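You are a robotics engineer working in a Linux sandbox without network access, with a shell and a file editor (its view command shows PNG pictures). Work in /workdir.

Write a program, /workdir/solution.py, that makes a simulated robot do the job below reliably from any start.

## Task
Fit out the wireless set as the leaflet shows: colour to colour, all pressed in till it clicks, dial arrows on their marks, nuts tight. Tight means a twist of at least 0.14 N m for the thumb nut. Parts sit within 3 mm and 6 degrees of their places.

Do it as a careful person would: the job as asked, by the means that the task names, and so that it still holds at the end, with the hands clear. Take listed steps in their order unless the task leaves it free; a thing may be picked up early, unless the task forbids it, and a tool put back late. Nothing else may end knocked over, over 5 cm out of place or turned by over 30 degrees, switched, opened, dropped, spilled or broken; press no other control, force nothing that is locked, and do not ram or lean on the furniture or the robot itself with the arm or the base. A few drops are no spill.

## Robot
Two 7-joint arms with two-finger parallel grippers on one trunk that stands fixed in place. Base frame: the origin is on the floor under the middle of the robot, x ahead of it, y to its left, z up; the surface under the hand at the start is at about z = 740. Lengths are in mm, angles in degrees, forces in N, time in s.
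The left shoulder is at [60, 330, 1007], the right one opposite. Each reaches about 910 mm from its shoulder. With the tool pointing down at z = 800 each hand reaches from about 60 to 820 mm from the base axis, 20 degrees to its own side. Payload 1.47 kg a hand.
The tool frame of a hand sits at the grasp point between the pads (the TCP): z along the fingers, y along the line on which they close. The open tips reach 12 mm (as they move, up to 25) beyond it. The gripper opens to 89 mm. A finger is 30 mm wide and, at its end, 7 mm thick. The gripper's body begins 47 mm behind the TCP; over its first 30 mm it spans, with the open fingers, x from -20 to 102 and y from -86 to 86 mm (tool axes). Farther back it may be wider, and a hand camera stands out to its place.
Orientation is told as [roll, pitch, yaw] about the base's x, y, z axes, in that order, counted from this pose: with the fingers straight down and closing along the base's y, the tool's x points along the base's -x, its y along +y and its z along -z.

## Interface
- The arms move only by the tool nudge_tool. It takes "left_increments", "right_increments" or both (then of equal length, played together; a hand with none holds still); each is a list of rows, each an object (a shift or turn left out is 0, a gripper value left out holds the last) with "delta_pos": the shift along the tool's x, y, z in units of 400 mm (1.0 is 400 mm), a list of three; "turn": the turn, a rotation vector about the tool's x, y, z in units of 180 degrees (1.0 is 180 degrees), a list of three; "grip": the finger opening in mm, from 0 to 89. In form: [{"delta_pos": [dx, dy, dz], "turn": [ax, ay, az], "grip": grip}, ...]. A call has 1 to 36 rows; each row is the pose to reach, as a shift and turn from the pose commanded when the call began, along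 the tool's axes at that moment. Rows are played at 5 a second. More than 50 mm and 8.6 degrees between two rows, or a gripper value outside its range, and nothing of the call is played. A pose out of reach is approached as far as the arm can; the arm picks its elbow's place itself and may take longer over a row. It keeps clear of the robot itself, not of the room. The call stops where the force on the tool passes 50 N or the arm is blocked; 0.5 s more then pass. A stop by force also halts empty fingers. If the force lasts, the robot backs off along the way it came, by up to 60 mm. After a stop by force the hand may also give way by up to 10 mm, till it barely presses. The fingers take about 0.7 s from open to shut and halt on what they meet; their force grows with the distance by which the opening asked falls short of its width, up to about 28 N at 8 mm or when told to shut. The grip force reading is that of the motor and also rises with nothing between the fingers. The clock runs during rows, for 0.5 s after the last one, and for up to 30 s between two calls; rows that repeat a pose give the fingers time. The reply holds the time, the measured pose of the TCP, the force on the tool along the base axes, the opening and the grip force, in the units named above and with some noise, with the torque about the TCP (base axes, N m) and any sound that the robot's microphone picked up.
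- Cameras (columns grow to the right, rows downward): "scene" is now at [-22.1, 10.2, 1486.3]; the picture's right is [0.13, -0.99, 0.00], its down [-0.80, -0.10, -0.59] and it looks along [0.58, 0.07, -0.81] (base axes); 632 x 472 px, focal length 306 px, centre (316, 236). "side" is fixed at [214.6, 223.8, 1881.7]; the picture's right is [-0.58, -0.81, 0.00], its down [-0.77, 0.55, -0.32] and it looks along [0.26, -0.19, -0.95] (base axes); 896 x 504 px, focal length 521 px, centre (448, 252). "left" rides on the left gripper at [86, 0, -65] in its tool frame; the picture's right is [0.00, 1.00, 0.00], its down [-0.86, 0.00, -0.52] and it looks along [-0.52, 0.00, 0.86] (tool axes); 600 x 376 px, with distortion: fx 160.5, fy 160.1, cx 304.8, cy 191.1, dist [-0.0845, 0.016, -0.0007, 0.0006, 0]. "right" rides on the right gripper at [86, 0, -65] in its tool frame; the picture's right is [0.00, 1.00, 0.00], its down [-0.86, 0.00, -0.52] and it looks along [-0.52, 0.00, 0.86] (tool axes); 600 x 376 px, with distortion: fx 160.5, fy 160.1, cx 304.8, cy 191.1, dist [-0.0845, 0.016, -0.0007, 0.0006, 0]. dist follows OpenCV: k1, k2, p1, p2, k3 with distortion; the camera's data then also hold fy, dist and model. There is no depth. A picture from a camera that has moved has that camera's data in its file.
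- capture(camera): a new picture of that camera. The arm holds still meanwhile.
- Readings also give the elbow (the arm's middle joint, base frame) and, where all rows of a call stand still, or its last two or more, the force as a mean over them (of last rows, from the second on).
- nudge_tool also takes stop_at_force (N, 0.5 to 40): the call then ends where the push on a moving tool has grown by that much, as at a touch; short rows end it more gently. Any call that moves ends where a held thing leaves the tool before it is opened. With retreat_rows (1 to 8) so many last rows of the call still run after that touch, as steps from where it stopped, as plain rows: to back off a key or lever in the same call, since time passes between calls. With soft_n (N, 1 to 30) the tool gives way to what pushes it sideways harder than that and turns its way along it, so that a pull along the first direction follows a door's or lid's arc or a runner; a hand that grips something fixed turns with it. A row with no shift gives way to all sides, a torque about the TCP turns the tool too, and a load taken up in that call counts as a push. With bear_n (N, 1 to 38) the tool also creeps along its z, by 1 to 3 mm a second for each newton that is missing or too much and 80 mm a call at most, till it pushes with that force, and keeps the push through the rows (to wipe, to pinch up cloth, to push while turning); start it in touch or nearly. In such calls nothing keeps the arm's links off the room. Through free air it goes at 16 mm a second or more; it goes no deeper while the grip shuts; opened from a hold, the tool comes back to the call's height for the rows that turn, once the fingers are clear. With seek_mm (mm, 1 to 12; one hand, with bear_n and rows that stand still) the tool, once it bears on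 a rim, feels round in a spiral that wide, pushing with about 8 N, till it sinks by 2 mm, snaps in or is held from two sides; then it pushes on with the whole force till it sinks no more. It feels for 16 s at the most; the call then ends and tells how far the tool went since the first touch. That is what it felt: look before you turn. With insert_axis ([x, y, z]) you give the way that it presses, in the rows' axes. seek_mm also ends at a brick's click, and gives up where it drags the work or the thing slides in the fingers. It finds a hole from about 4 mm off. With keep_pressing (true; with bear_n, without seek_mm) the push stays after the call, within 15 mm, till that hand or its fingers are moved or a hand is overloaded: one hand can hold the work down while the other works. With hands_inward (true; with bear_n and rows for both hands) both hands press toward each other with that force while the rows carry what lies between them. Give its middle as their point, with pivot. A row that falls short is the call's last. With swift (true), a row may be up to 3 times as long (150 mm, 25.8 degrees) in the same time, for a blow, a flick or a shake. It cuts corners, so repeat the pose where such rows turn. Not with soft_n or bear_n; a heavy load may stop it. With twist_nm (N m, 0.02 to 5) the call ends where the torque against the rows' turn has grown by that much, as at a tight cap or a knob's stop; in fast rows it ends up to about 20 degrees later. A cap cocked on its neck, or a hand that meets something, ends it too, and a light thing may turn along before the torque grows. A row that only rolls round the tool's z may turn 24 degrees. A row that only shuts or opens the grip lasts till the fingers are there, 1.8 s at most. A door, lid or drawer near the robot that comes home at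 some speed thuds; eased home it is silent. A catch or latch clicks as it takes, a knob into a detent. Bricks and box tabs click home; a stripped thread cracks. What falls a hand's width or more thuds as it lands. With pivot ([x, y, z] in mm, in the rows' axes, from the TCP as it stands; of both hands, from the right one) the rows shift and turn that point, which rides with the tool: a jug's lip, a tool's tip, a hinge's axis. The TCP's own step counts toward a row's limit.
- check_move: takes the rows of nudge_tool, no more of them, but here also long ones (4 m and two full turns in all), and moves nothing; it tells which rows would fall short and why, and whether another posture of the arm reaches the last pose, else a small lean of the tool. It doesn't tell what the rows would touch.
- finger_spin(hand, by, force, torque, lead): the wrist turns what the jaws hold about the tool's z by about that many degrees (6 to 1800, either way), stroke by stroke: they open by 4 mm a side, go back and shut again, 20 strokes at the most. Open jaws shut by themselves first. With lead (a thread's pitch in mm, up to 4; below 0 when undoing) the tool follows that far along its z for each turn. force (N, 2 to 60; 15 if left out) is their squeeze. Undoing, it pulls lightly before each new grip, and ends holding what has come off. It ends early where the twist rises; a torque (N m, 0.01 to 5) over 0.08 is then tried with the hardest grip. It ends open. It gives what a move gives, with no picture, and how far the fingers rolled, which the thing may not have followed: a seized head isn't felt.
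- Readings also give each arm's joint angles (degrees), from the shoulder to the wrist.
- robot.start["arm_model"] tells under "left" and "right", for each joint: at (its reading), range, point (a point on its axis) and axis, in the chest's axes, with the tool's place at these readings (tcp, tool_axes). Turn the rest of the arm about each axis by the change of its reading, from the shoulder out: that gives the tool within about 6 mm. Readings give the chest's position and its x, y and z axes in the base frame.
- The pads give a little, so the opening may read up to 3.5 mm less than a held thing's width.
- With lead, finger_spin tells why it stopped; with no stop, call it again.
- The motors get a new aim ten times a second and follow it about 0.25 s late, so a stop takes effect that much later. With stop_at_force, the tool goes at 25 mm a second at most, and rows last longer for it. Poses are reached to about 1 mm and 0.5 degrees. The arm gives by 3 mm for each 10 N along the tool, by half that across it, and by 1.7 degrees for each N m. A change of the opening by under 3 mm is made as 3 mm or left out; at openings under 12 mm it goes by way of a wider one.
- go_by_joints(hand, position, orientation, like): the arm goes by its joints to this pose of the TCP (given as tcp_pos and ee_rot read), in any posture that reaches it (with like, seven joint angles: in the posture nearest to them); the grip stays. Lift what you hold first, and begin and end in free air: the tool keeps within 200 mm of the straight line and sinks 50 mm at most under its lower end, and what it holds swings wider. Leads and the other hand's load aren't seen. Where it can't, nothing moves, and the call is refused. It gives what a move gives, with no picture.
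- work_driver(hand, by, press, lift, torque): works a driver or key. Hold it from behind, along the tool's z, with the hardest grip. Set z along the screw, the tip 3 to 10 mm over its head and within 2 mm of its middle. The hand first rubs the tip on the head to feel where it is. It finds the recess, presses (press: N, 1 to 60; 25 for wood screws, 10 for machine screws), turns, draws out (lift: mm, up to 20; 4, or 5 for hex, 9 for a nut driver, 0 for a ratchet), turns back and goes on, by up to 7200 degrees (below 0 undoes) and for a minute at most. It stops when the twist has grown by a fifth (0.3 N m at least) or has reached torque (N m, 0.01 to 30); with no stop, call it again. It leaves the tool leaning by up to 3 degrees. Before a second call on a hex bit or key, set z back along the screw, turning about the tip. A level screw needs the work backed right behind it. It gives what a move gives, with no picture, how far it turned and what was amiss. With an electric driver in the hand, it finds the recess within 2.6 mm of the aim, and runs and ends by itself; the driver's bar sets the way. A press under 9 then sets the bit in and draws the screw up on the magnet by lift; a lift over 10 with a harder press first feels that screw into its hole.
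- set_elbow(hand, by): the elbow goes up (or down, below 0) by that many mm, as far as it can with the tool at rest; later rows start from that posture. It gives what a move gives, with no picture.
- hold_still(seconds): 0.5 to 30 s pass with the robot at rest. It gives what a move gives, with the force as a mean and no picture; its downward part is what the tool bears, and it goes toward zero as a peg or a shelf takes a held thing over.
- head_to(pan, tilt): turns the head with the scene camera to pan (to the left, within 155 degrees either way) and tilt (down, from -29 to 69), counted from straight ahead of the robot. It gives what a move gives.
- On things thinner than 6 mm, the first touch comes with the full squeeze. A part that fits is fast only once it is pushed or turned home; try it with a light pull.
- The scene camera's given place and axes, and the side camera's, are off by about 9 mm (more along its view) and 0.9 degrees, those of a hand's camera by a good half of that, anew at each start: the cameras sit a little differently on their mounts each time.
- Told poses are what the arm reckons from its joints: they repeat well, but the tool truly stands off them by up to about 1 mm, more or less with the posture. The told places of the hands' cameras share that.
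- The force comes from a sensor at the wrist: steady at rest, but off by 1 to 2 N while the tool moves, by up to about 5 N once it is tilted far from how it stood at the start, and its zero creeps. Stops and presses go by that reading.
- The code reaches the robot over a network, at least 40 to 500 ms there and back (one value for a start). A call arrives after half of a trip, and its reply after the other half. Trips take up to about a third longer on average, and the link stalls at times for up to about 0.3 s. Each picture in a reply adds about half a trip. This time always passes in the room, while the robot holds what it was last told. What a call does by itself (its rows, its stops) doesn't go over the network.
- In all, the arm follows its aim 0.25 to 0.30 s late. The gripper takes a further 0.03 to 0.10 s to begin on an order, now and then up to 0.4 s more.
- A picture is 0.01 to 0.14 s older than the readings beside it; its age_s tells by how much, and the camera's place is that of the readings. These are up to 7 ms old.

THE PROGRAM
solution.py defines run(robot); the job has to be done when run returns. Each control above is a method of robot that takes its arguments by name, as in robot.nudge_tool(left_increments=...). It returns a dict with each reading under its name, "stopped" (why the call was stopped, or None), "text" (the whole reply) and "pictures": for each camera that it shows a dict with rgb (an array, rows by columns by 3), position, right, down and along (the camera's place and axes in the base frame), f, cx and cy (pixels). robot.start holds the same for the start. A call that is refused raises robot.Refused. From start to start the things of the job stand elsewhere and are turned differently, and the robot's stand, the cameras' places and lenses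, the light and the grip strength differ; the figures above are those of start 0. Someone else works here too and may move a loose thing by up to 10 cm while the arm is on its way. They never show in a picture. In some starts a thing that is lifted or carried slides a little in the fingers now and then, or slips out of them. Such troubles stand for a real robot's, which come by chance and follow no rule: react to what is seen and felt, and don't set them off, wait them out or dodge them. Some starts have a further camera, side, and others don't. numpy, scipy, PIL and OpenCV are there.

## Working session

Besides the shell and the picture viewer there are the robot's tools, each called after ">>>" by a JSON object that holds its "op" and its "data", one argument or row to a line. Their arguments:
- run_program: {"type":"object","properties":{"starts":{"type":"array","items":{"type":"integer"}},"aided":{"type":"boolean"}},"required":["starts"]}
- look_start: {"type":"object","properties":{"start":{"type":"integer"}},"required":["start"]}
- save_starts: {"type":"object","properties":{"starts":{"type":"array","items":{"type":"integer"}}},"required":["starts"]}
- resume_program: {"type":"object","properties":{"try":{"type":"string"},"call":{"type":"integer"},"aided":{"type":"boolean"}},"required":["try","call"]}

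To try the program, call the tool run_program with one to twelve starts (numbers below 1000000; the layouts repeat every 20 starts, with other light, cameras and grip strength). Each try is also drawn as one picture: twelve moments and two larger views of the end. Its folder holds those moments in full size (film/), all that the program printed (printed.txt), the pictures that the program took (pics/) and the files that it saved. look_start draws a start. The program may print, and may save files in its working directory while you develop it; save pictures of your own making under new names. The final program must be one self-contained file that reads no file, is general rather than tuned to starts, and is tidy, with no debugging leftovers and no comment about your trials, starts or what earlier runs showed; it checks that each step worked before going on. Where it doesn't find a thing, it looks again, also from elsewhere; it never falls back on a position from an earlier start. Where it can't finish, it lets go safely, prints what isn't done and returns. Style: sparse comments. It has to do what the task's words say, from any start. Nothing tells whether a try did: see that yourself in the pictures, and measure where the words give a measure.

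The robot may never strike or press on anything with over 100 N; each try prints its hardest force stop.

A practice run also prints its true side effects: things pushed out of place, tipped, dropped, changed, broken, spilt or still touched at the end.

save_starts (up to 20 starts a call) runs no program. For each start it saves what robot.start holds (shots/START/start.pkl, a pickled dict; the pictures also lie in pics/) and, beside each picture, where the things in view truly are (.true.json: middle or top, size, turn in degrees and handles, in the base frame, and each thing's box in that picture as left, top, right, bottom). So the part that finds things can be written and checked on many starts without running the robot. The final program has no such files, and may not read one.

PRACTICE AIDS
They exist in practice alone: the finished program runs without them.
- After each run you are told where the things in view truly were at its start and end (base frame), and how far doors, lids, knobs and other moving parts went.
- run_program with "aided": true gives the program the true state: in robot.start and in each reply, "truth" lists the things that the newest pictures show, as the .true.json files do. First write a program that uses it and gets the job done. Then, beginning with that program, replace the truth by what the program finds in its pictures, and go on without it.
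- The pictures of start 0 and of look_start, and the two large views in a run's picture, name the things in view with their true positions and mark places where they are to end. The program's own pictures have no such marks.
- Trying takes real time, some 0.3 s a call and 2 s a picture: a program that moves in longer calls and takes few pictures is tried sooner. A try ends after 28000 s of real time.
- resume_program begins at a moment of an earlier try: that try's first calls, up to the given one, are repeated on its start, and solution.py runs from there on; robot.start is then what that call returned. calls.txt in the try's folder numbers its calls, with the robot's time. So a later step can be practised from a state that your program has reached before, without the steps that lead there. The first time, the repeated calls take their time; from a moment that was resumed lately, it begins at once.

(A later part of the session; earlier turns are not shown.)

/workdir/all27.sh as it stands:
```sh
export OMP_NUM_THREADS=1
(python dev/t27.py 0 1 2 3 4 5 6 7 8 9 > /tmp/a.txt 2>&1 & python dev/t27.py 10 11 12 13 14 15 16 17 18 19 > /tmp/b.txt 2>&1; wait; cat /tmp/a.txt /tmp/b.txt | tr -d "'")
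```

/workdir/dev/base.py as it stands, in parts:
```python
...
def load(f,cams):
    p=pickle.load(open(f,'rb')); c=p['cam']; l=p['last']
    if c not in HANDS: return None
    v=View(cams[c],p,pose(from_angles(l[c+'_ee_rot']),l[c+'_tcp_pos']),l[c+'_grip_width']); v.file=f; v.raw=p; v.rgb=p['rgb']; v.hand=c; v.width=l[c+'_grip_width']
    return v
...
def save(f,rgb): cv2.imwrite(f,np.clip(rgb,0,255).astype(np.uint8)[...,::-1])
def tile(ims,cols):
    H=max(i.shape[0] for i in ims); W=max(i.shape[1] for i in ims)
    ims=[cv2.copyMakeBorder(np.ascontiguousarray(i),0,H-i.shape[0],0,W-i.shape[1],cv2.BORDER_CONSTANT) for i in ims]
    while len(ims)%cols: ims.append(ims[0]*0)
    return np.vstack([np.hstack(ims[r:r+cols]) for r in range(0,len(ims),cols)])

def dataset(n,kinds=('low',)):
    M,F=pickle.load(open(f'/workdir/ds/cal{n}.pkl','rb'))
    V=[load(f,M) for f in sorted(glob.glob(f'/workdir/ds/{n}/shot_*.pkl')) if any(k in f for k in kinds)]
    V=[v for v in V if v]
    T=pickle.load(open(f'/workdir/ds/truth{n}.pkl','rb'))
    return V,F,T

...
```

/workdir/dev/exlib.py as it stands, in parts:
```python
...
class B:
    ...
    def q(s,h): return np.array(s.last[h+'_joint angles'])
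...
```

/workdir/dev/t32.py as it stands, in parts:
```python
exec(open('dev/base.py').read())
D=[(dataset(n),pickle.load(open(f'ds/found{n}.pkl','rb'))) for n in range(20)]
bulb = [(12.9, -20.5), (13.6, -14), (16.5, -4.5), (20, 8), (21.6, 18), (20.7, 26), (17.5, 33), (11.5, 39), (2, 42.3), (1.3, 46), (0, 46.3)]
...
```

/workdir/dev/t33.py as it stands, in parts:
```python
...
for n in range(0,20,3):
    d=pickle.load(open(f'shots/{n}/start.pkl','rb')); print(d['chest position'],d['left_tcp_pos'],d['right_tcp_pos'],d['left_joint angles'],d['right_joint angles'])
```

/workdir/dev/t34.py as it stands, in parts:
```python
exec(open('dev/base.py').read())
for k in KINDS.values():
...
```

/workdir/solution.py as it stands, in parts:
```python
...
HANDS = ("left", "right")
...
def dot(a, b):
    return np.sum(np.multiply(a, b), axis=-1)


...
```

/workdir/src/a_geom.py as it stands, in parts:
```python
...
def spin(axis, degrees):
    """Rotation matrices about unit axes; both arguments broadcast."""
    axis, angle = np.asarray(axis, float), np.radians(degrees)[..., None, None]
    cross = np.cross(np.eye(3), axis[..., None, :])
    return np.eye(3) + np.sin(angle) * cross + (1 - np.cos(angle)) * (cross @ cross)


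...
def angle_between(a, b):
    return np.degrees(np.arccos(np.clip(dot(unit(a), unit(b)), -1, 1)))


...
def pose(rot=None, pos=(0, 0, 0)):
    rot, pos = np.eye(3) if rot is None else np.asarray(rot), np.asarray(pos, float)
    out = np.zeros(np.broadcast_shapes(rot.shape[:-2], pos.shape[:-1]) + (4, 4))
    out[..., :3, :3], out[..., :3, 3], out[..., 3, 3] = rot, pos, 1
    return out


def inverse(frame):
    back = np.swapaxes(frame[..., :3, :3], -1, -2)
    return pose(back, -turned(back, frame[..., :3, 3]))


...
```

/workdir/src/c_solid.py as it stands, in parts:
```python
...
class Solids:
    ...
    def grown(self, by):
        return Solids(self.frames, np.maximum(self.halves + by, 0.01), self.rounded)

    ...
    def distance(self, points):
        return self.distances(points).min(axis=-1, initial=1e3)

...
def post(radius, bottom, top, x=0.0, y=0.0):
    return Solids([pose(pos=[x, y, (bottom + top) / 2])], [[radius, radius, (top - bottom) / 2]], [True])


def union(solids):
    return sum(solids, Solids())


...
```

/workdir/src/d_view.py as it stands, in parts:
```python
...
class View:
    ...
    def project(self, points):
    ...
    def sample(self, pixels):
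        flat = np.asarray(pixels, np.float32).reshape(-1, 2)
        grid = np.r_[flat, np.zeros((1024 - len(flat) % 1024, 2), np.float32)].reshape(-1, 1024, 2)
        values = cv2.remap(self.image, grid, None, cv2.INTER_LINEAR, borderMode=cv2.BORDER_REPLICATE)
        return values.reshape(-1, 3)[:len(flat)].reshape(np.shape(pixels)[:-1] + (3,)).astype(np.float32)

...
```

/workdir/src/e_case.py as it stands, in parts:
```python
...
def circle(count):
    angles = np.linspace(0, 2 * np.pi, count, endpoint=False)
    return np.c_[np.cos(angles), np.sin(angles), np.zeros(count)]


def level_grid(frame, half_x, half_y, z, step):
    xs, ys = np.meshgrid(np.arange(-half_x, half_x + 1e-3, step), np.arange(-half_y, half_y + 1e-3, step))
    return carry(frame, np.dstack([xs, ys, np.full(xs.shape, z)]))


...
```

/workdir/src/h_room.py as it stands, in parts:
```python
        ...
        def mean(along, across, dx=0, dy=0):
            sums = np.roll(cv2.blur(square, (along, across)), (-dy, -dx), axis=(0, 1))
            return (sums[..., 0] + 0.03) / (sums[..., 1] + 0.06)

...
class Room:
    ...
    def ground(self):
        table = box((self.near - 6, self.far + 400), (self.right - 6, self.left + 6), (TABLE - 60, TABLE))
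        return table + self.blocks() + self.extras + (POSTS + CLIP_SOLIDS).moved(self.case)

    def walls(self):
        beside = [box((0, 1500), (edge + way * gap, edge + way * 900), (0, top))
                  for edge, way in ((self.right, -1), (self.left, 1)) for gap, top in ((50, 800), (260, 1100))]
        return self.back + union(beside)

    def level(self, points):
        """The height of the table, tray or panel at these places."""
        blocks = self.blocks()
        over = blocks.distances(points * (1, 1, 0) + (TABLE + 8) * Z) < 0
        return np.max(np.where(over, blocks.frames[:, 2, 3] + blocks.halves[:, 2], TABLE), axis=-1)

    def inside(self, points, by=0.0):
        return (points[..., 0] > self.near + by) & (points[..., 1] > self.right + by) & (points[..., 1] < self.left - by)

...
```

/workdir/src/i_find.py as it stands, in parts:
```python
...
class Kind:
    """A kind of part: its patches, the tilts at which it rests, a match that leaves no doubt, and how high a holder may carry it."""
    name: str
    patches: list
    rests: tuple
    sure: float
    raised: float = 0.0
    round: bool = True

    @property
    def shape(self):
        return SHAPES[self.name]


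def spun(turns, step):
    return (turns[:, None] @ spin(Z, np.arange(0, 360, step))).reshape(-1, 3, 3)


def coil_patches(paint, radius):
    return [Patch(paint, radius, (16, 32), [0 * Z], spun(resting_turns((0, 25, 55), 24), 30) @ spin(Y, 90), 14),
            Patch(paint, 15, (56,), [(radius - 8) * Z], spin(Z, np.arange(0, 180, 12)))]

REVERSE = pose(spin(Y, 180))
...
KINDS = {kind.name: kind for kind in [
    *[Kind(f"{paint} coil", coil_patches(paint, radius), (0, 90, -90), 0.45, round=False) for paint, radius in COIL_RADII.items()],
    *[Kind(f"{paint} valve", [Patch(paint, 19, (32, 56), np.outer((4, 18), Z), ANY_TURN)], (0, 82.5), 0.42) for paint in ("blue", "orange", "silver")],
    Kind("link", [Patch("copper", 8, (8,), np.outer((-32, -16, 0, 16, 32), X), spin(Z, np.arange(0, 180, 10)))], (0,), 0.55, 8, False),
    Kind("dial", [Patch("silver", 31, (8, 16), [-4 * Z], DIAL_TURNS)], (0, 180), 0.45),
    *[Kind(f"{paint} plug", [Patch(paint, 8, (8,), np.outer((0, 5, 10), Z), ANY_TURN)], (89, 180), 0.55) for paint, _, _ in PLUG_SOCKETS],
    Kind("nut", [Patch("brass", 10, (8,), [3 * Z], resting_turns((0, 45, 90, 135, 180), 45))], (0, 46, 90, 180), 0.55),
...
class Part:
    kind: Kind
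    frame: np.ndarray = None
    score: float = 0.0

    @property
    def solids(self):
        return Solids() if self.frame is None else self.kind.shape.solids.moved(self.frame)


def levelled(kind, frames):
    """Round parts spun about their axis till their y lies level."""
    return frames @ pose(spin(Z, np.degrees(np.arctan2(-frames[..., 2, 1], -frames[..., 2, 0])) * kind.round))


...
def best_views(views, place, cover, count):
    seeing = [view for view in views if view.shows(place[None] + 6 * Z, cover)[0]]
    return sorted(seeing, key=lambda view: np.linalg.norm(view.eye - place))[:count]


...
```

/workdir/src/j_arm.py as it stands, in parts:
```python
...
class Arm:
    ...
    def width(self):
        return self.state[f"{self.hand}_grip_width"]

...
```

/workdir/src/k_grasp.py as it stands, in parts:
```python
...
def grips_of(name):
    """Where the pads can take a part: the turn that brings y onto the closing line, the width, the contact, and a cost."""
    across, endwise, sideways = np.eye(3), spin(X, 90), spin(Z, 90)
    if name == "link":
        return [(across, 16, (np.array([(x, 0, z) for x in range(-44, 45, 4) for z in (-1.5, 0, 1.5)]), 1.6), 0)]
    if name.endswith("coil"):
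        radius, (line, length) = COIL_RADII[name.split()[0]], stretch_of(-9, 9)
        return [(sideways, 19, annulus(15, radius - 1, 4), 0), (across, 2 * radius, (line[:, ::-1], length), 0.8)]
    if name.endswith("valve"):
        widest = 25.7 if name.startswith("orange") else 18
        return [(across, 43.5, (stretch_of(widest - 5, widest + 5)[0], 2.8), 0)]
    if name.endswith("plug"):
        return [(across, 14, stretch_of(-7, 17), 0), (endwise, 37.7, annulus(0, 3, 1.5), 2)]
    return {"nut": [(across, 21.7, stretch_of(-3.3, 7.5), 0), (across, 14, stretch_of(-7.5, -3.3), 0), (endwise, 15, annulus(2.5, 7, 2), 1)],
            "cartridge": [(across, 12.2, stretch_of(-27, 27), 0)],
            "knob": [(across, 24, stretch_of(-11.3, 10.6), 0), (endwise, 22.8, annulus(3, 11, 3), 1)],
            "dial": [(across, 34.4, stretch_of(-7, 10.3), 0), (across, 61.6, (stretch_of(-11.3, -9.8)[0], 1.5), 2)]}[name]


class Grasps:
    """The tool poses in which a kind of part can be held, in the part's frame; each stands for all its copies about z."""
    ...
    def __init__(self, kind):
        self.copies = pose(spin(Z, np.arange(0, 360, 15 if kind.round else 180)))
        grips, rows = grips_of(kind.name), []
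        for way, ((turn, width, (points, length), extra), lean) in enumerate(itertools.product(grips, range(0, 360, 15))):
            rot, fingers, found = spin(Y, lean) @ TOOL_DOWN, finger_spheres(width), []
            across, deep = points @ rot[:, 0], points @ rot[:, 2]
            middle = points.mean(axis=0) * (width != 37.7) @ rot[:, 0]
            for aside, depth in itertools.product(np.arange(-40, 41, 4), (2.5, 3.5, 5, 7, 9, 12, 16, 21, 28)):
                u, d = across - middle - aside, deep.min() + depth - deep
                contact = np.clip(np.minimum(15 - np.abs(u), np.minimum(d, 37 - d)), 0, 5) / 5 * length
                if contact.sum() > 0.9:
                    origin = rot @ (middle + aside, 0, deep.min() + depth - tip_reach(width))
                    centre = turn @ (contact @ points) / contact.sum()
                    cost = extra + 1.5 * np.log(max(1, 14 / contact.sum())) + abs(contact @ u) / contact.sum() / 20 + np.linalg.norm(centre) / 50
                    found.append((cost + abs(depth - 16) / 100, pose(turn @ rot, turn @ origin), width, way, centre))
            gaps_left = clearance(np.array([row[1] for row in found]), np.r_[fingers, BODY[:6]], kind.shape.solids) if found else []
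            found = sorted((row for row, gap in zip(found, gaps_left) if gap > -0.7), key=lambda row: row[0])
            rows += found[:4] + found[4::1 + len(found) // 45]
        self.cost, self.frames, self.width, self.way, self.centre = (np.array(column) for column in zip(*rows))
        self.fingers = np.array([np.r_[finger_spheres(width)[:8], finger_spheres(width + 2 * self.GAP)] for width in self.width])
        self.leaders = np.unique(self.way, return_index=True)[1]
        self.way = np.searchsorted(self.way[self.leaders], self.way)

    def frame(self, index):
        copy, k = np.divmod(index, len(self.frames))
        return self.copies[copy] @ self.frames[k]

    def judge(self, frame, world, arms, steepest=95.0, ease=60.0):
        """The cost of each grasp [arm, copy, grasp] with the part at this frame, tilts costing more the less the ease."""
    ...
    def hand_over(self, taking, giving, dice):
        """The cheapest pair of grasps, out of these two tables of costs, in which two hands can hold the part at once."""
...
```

```bash
cd /workdir && export OMP_NUM_THREADS=1 && python - <<'E'
p='src/k_grasp.py'; s=open(p).read()
s=s.replace("rows += found[:4] + found[4::1 + len(found) // 45]","rows += found[:3] + found[3::1 + len(found) // 28]")
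open(p,'w').write(s)
p='src/i_find.py'; s=open(p).read()
s=s.replace("(0, 90, -90), 0.45, round=False)","(90, -90, 0), 0.45, round=False)")
s=s.replace('''    score: float = 0.0

    @property
    def solids''','''    score: float = 0.0
    seat: "Seat" = None

    @property
    def solids''')
s=s.replace('''    @property
    def shape(self):
        return SHAPES[self.name]
''','''    @property
    def shape(self):
        return SHAPES[self.name]

    @property
    def sort(self):
        return self.name.split()[-1]

    @cached_property
    def grasps(self):
        return Grasps(self)
''')
open(p,'w').write(s)
E
cat > src/l_plan.py <<'E'
# ---------------------------------------------------------------- planning

@dataclass(eq=False)
class Seat:
    """Where a part belongs, in the case's frame, and how far above that it enters."""
    kind: Kind
    frame: np.ndarray
    entry: float
    done: bool = False


def leaflet():
    steps = [("link", np.mean(STUDS, axis=0), 829.5, 17, np.eye(3))]
    steps += [("nut", stud, 839.5, 12, np.eye(3)) for stud in STUDS]
    steps += [("cartridge", CLIPS, 831, 14, spin(Y, 90))]
    steps += [("knob", shaft, 832.5, 13, np.eye(3)) for shaft in KNOB_SHAFTS]
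    steps += [("dial", shaft, 832.5, 13, np.eye(3)) for shaft in DIAL_SHAFTS]
    steps += [(f"{paint} plug", place, 839.4, 11, np.eye(3)) for paint, *place in PLUG_SOCKETS]
    steps += [(f"{paint} coil", place, 844.5 + COIL_RADII[paint], 12, np.eye(3)) for paint, *place in COIL_SOCKETS]
    steps += [(f"{paint} valve", place, 867, 17, spin(Z, -90)) for paint, *place in VALVE_SOCKETS]
    return [Seat(KINDS[name], pose(rot, [*place, z]), entry) for name, place, z, entry, rot in steps]


@dataclass
class Grip:
    arm: Arm
    frame: np.ndarray
    width: float


@dataclass
class Move:
    """A part's way from where it lies to a seat or a resting place, by one grip or by two with a change of hands."""
    cost: float = np.inf
    grips: tuple = ()
    target: np.ndarray = None
    seat: Seat = None


class Planner:
    def __init__(self, room, arms, parts):
        self.room, self.arms, self.parts, self.dice = room, arms, parts, np.random.default_rng(0)

    def world(self, *without):
        held = [arm.load for arm in self.arms]
        return self.room.ground() + self.room.walls() + union(part.solids for part in self.parts if part not in (*without, *held))

    def join(self, part, taking, giving, target, keyed):
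        """The best move, given the costs of the grasps where the part lies and at the target."""
        grasps, spare = part.kind.grasps, inverse(part.frame) @ levelled(part.kind, part.frame)
        free = giving if keyed else np.broadcast_to(giving.min(axis=1, keepdims=True), giving.shape)
        total = taking + free
        arm, index = np.divmod(total.argmin(), total[0].size)
        cost, holds = total.min(), [(arm, index)]
        for first, second in ((0, 1), (1, 0)):
            if taking[first].min() + free[second].min() + 4.5 < cost:
                pair, take, give = grasps.hand_over(taking[first], free[second], self.dice)
                if pair + 3 < cost:
                    cost, holds = pair + 3, [(first, take), (second, give)]
        if np.isinf(cost):
            return Move()
        arm, (copy, k) = holds[-1][0], np.divmod(holds[-1][1], len(grasps.frames))
        if not keyed:
            target = target @ grasps.copies[giving[arm, :, k].argmin()] @ inverse(grasps.copies[copy])
        grips = [Grip(self.arms[arm], spare @ grasps.frame(index), grasps.width[index % len(grasps.frames)]) for arm, index in holds]
        return Move(cost, grips, target @ inverse(spare))

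    def resting_places(self, part, tilt, toward, world, count=5):
        """Poses in open places on the table, the trays or the panel, the handiest first."""
        room, shape = self.room, part.kind.shape
        points = shape.hull @ spin(Y, tilt).T
        radius, height = np.linalg.norm(points[:, :2], axis=1).max(), -points[:, 2].min()
        spots = level_grid(pose(pos=[(room.near + room.far) / 2, (room.left + room.right) / 2, 0]),
                           (room.far - room.near) / 2, (room.left - room.right) / 2, 0, 15).reshape(-1, 3)
        spots[:, 2] = room.level(spots)
        rims = spots[:, None] + circle(8) * (radius + 12)
        spots = spots[np.all((room.level(rims) == spots[:, 2:]) & room.inside(rims, 20), axis=1)]
        distances = world.distances(spots + 10 * Z)
        rise = world.frames[:, 2, 3] + dot(np.abs(world.frames[:, 2, :3]), world.halves) - spots[:, 2:]
        space, elbow_room = (np.where(rise > least, distances, 1e3).min(axis=1) - radius for least in (2, 60))
        cost = np.linalg.norm(spots - toward, axis=1) / 250 - np.minimum(space, 50) / 25 - np.minimum(elbow_room, 130) / 50 + (spots[:, 2] > TRAY)
        chosen = []
        for spot in spots[space > 8][np.argsort(cost[space > 8])]:
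            if len(chosen) < count and all(np.linalg.norm(spot - other) > 110 for other in chosen):
                chosen.append(spot)
        yaws = (0,) if tilt % 180 == 0 and part.kind.round else (0, 180, 90, 270)
        return [pose(spin(Z, yaw) @ spin(Y, tilt), spot + height * Z) for spot in chosen for yaw in yaws]

    def route(self, part, seat, ready=True):
        """The next move that brings the part toward its seat; one that is not ready has to be stood up first."""
        kind, grasps, world = part.kind, part.kind.grasps, self.world(part)
        start = levelled(kind, part.frame)
        taking = grasps.judge(start, world, self.arms)
        if np.isinf(taking.min()):
            return Move()
        keyed = kind.sort in ("dial", "valve") and ready
        home = self.room.case @ seat.frame @ (inverse(part.frame) @ start if keyed else pose())
        lever = np.linalg.norm((grasps.centre @ seat.frame[:3, :3].T)[:, :2], axis=1) / 15
        homes = [home, home @ REVERSE][:1 + (kind.name == "cartridge")]
        givings = [grasps.judge(frame, world, self.arms, {"nut": 1, "valve": 31}.get(kind.sort, 65), 38) + lever for frame in homes]
        best = min((self.join(part, taking, giving, frame, keyed) for frame, giving in zip(homes, givings) if ready), key=lambda move: move.cost, default=Move())
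        best.seat, onward = seat, np.min(givings, axis=(0, 2))
        for rest in self.resting_places(part, kind.rests[0], (start + home)[:3, 3] / 2, world) if best.cost > 8 else ():
            there = grasps.judge(rest, world, self.arms)
            rest_of_way = np.min(there.min(axis=1) + onward) + 1
            if np.isinf(rest_of_way) and np.isinf(best.cost):
                rest_of_way = there.min() + 30
            if taking.min() + there.min() + rest_of_way < best.cost:
                move = self.join(part, taking, there, rest, False)
                move.cost += rest_of_way
                best = min(best, move, key=lambda move: move.cost)
            if best.cost < taking.min() + onward.min() + 9:
                break
        return best

    def put_aside(self, part, away_from):
        """A move that lays the part down in the open, much as it lies now."""
        kind, world = part.kind, self.world(part)
        start = levelled(kind, part.frame)
        taking, best = kind.grasps.judge(start, world, self.arms), Move()
        tilt = kind.rests[(spin(Y, np.array(kind.rests))[:, 2] @ start[2, :3]).argmax()]
        tilts = dict.fromkeys([kind.rests[0]] if kind.sort == "coil" or tilt == 46 else [kind.rests[0], tilt])
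        for tilt in tilts if np.isfinite(taking.min()) else ():
            for rest in self.resting_places(part, tilt, start[:3, 3], world + post(90, TABLE, PANEL, *away_from[:2]), 3):
                best = min(best, self.join(part, taking, kind.grasps.judge(rest, world, self.arms), rest, False), key=lambda move: move.cost)
                if best.cost < taking.min() + 6:
                    return best
        return best

    def in_the_way(self, part):
        """Loose neighbours without which the part could be taken much more safely, the worst first."""
        def best(*without):
            return part.kind.grasps.judge(levelled(part.kind, part.frame), self.world(part, *without), self.arms).min()

        near = [other for other in self.parts if other is not part and not other.seat and other.solids.distance(part.frame[:3, 3]) < 90]
        if not near or best(*near) + 4 >= best():
            return []
        return sorted(near, key=lambda other: (best(other), other.solids.distance(part.frame[:3, 3])))


E
cat > dev/t35.py <<'E'
exec(open('dev/base.py').read())
class Fake:
    def __init__(s,n): s.start=pickle.load(open(f'shots/{n}/start.pkl','rb'))
def desc(part,m):
    if np.isinf(m.cost): return 'NONE'
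    t=[f"{g.arm.hand[0]}{angle_between((f@g.frame)[:3,2],-Z):.0f}" for g,f in zip((m.grips[0],m.grips[-1]),(part.frame,m.target))]
    return f"{t[0]}{'>' if len(m.grips)==1 else '=>'}{t[1]}{'' if m.seat else 'R'}:{m.cost:.0f}"
for n in map(int,sys.argv[1:]):
    room,found=pickle.load(open(f'ds/found{n}.pkl','rb')); r=Fake(n); state=dict(r.start); arms=[Arm(r,h,state) for h in HANDS]
    parts=[Part(KINDS[k],f,s) for k,f,s in found]; P=Planner(room,arms,parts); out=[]; t0=time.time()
    for seat in leaflet():
        c=[p for p in parts if p.kind is seat.kind and not p.seat and p.frame is not None]
        if not c: continue
        p=c[0]; o=seat.kind.name.replace(' ','')[:4] if ' ' not in seat.kind.name else seat.kind.name[0]+seat.kind.sort[:2]; o+=' '
        for it in range(3):
            m=P.route(p,seat,p.kind.sort!='valve' or p.frame[2,2]>.98); o+=desc(p,m)+','
            if np.isinf(m.cost):
                w=P.in_the_way(p); o+=f'way{[x.kind.name for x in w]}'
                if not w: break
                m=P.put_aside(w[0],p.frame[:3,3]); o+=desc(w[0],m)+','
                if np.isfinite(m.cost): w[0].frame=m.target
                continue
            p.frame=m.target
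            if m.seat: break
        p.frame=room.case@seat.frame; p.seat=seat
        if 'R' in o or '=' in o or 'NONE' in o or m.cost>5.5: out.append(o[:-1])
    print(n,'%.0fs'%(time.time()-t0),'; '.join(out),flush=True)
E
bash all27.sh > /tmp/o27.txt; python dev/t35.py 0 1
```

```text
0 12s knob r30=>l30:6; knob r18=>l30:6; rpl l1=>r0:7; ypl l1=>r0:7; cco l15=>r0:6; sva l23>l60R:5,l0>l0:1; bva NONE,way[; sva l38>l45R:4,l0>l0:1; ova l38>l45R:5,l0>l0:1
1 10s nut l46=>r0:13; knob r60=>l15:10; knob r30>r30:6; rpl l59>l30:8; ypl r1=>l0:7; bpl l1=>r15:8; cco r0=>l0:5; sva l37>l45R:4,l0>l0:1; bva l38>l45R:4,l0>l0:1; sva l32>l60R:5,l0>l0:1; ova l13>l75R:8,l15>l15:1
```

```bash
cd /workdir && export OMP_NUM_THREADS=1 && cat > all35.sh <<'E'
export OMP_NUM_THREADS=1
(python dev/t35.py 0 1 2 3 4 5 6 7 8 9 > /tmp/a.txt 2>&1 & python dev/t35.py 10 11 12 13 14 15 16 17 18 19 > /tmp/b.txt 2>&1; wait; cat /tmp/a.txt /tmp/b.txt | tr -d "'")
E
sed -i "s/        if 'R' in o or '=' in o or 'NONE' in o or m.cost>5.5: out.append(o\[:-1\])/        if 'NONE' in o or worst>8.5: out.append(o.strip(','))/; s/o+=desc(p,m)+','\$/o+=desc(p,m)+','; worst=max(worst,m.cost)/; s/        p=c\[0\]; o=/        worst=0; p=c[0]; o=/" dev/t35.py; bash all35.sh
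```

```text
0 11s bva NONE,way[]
1 9s nut l46=>r0:13; knob r60=>l15:10
2 6s cart l33=>r30:15; rpl NONE,way[]; ypl l46=>r45:11
3 6s rpl l1=>r30:10; bpl l29>l60:9
4 7s rpl l46=>r45:11
5 5s ypl l1=>r45:12; cco r60>r30:9
6 6s bva l37=>r30R:10,l15>l15:1; ova NONE,way[]
7 6s ypl NONE,way[]; bpl NONE,way[]; cco NONE,way[]; bva l11>l90R:9,l0>l0:1
8 7s rpl l59>l30:9; bpl l29>l60:9
9 7s cco NONE,way[]
10 10s rpl NONE,way[]; bva NONE,way[]
11 9s rpl l15>l1R:13,l89>l0:6; bpl l1=>r30:9; sva l31>l75R:9,l15>l15:2; ova l8>l90R:9,l15>l15:2
12 6s rpl NONE,way[]; ypl NONE,way[]; sva NONE,way[blue valve]l30>l75R:9,l38>l45R:4,l0>l0:1
13 5s ypl NONE,way[]
14 5s ypl l1=>r30:9; ova NONE,way[]
15 6s bpl l1=>r30:9; ova l8>l90R:13,r15>r15:2
16 7s bpl l45=>r15:12; sva NONE,way[]; ova l21=>r30R:10,r15>r15:2
17 7s nut l45=>r0:10; rpl l29>l60:9
18 7s rpl l0=>r30:9; ypl r29>r60:10
19 6s rpl l1=>r45:13
```

```bash
cd /workdir && export OMP_NUM_THREADS=1 && cat > dev/t36.py <<'E'
exec(open('dev/t35.py').read().split('for n in map')[0])
ims=[]
for arg in sys.argv[1:]:
    n,name=arg.split(':'); n=int(n); V,F,T=dataset(n)
    room,found=pickle.load(open(f'ds/found{n}.pkl','rb')); r=Fake(n); state=dict(r.start); arms=[Arm(r,h,state) for h in HANDS]
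    parts=[Part(KINDS[k],f,s) for k,f,s in found]; P=Planner(room,arms,parts); seats=leaflet()
    for p,s in zip(parts,seats):
        if p.kind.name==name:
            w=P.world(p); tk=p.kind.grasps.judge(levelled(p.kind,p.frame),w,arms)
            if np.isinf(tk.min()) or not any(q.kind is p.kind for q in parts[parts.index(p)+1:]): break
        p.frame=room.case@s.frame; p.seat=s
    gv=p.kind.grasps.judge(room.case@s.frame,w,arms,65,38)
    print(arg,p.frame[:3,3],'tilt %.0f'%angle_between(p.frame[:3,2],Z),'take',tk.min((1,2)),'give',gv.min((1,2)),'score %.2f'%p.score)
    G=level_grid(pose(spin(Z,-90),p.frame[:3,3]*[1,1,0]),130,130,p.frame[2,3]+3,1)[::-1]
    v=best_views(V,p.frame[:3,3],w.grown(-1),1); im=255*(v[0].sample(v[0].project(G))/255)**.7 if v else np.zeros(G.shape)
    for z,c in ((748,(255,0,0)),(800,(0,255,255))):
        d=w.distance(G*[1,1,0]+z*Z); im[(d<0)&(d>-1)]=c
    d=p.solids.distance(G*[1,1,0]+p.frame[2,3]*Z); im[(d<0)&(d>-1)]=(0,255,0)
    im=np.ascontiguousarray(im); cv2.putText(im,arg,(2,11),0,.4,(255,0,255),1); ims.append(im)
save('v/a.png',tile(ims,6))
E
python dev/t36.py "0:blue valve" "2:red plug" "6:orange valve" "7:yellow plug" "7:blue plug" "7:cream coil" "9:cream coil" "10:red plug" "10:blue valve" "12:red plug" "12:yellow plug" "12:silver valve" "13:yellow plug" "14:orange valve" "16:silver valve" "2:cartridge" "1:knob" "19:red plug"
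```

```text
0:blue valve [561.1  276.06 759.76] tilt 81 take [inf inf] give [0.37 0.38] score 0.56
2:red plug [692.99 312.42 746.87] tilt 89 take [inf inf] give [0.34 0.34] score 0.60
6:orange valve [663.87 218.99 759.05] tilt 83 take [inf inf] give [0.52 0.81] score 0.43
7:yellow plug [608.1  432.9  747.61] tilt 89 take [inf inf] give [0.19 1.58] score 0.49
7:blue plug [622.01 677.77 746.85] tilt 89 take [inf inf] give [0.19 1.2 ] score 0.59
7:cream coil [637.71 646.36 791.05] tilt 24 take [inf inf] give [0.42 1.71] score 0.42
9:cream coil [ 708.34 -424.57  749.5 ] tilt 90 take [inf inf] give [0.53 0.76] score 0.76
10:red plug [591.04 245.32 746.87] tilt 89 take [inf inf] give [0.21 0.75] score 0.59
10:blue valve [757.26  48.78 759.05] tilt 82 take [inf inf] give [0.68 1.19] score 0.44
12:red plug [546.9  404.   746.86] tilt 89 take [inf inf] give [0.22 1.13] score 0.58
12:yellow plug [245.16 549.81 746.87] tilt 89 take [inf inf] give [0.22 0.84] score 0.77
12:silver valve [547.53 659.72 759.05] tilt 83 take [inf inf] give [0.37 1.86] score 0.51
13:yellow plug [748.57 348.1  746.87] tilt 89 take [inf inf] give [0.2  1.15] score 0.65
14:orange valve [691.09 393.01 760.81] tilt 83 take [inf inf] give [1.29 1.58] score 0.44
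16:silver valve [752.38 420.52 789.65] tilt 5 take [inf inf] give [0.75 0.9 ] score 0.31
2:cartridge [344.99 257.58 745.54] tilt 90 take [5.53 5.43] give [0.32 1.18] score 0.56
1:knob [642.37 -89.67 751.3 ] tilt 0 take [5.48 3.44] give [0.14 0.09] score 0.62
19:red plug [503.71 565.72 746.86] tilt 89 take [5.75  inf] give [0.22 2.03] score 0.59
```

View /workdir/v/a.png

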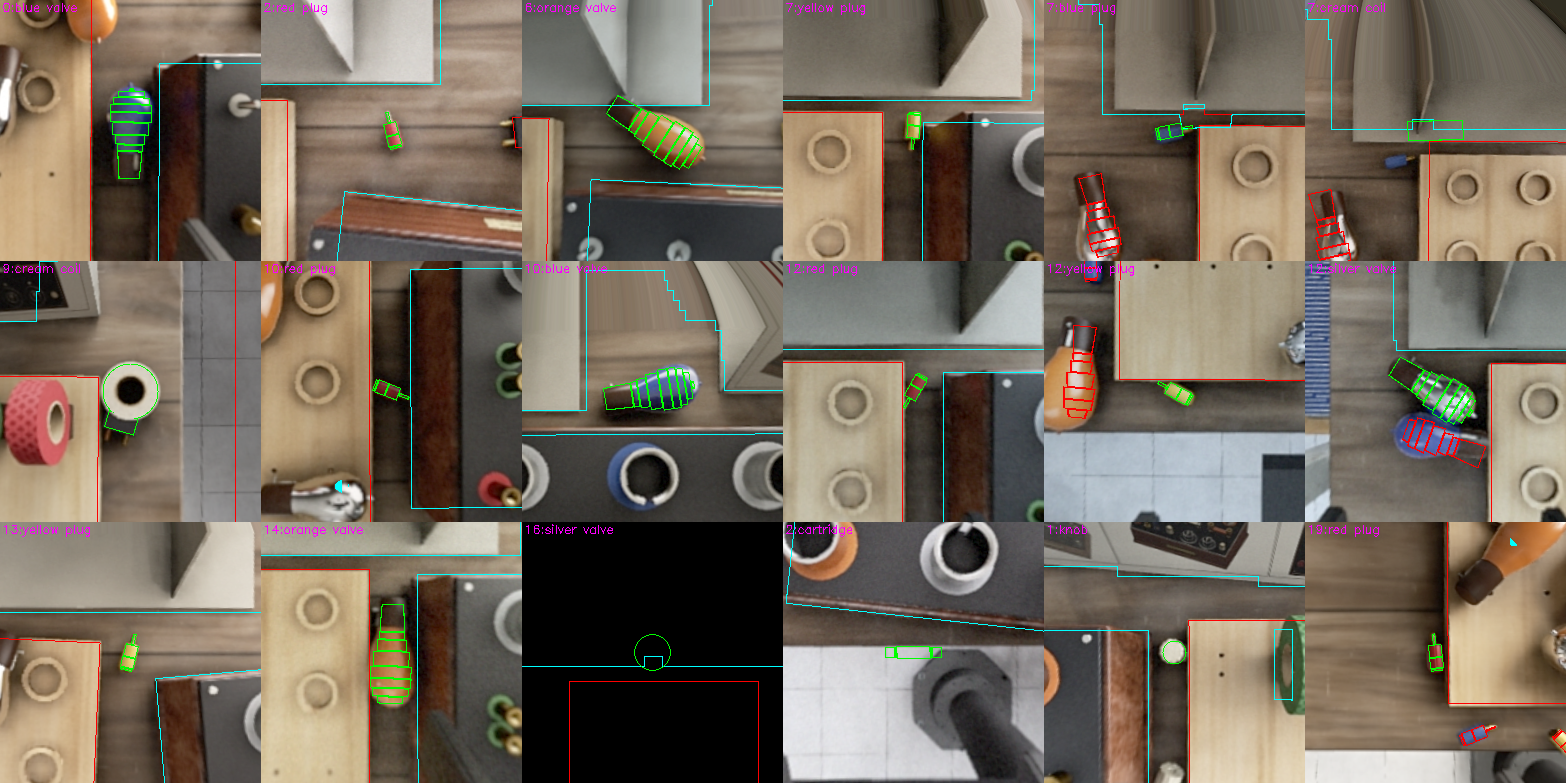

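```bash
cd /workdir && export OMP_NUM_THREADS=1
cat > dev/t37.py <<'E'
exec(open('dev/base.py').read())
V,F,T=dataset(2,('over',)); 
ims=[cv2.resize(v.rgb,None,fx=1.4,fy=1.4,interpolation=cv2.INTER_CUBIC) for v in V]
save('v/a.png',tile(ims,2))
E
python dev/t37.py
```

```text
(no output)
```

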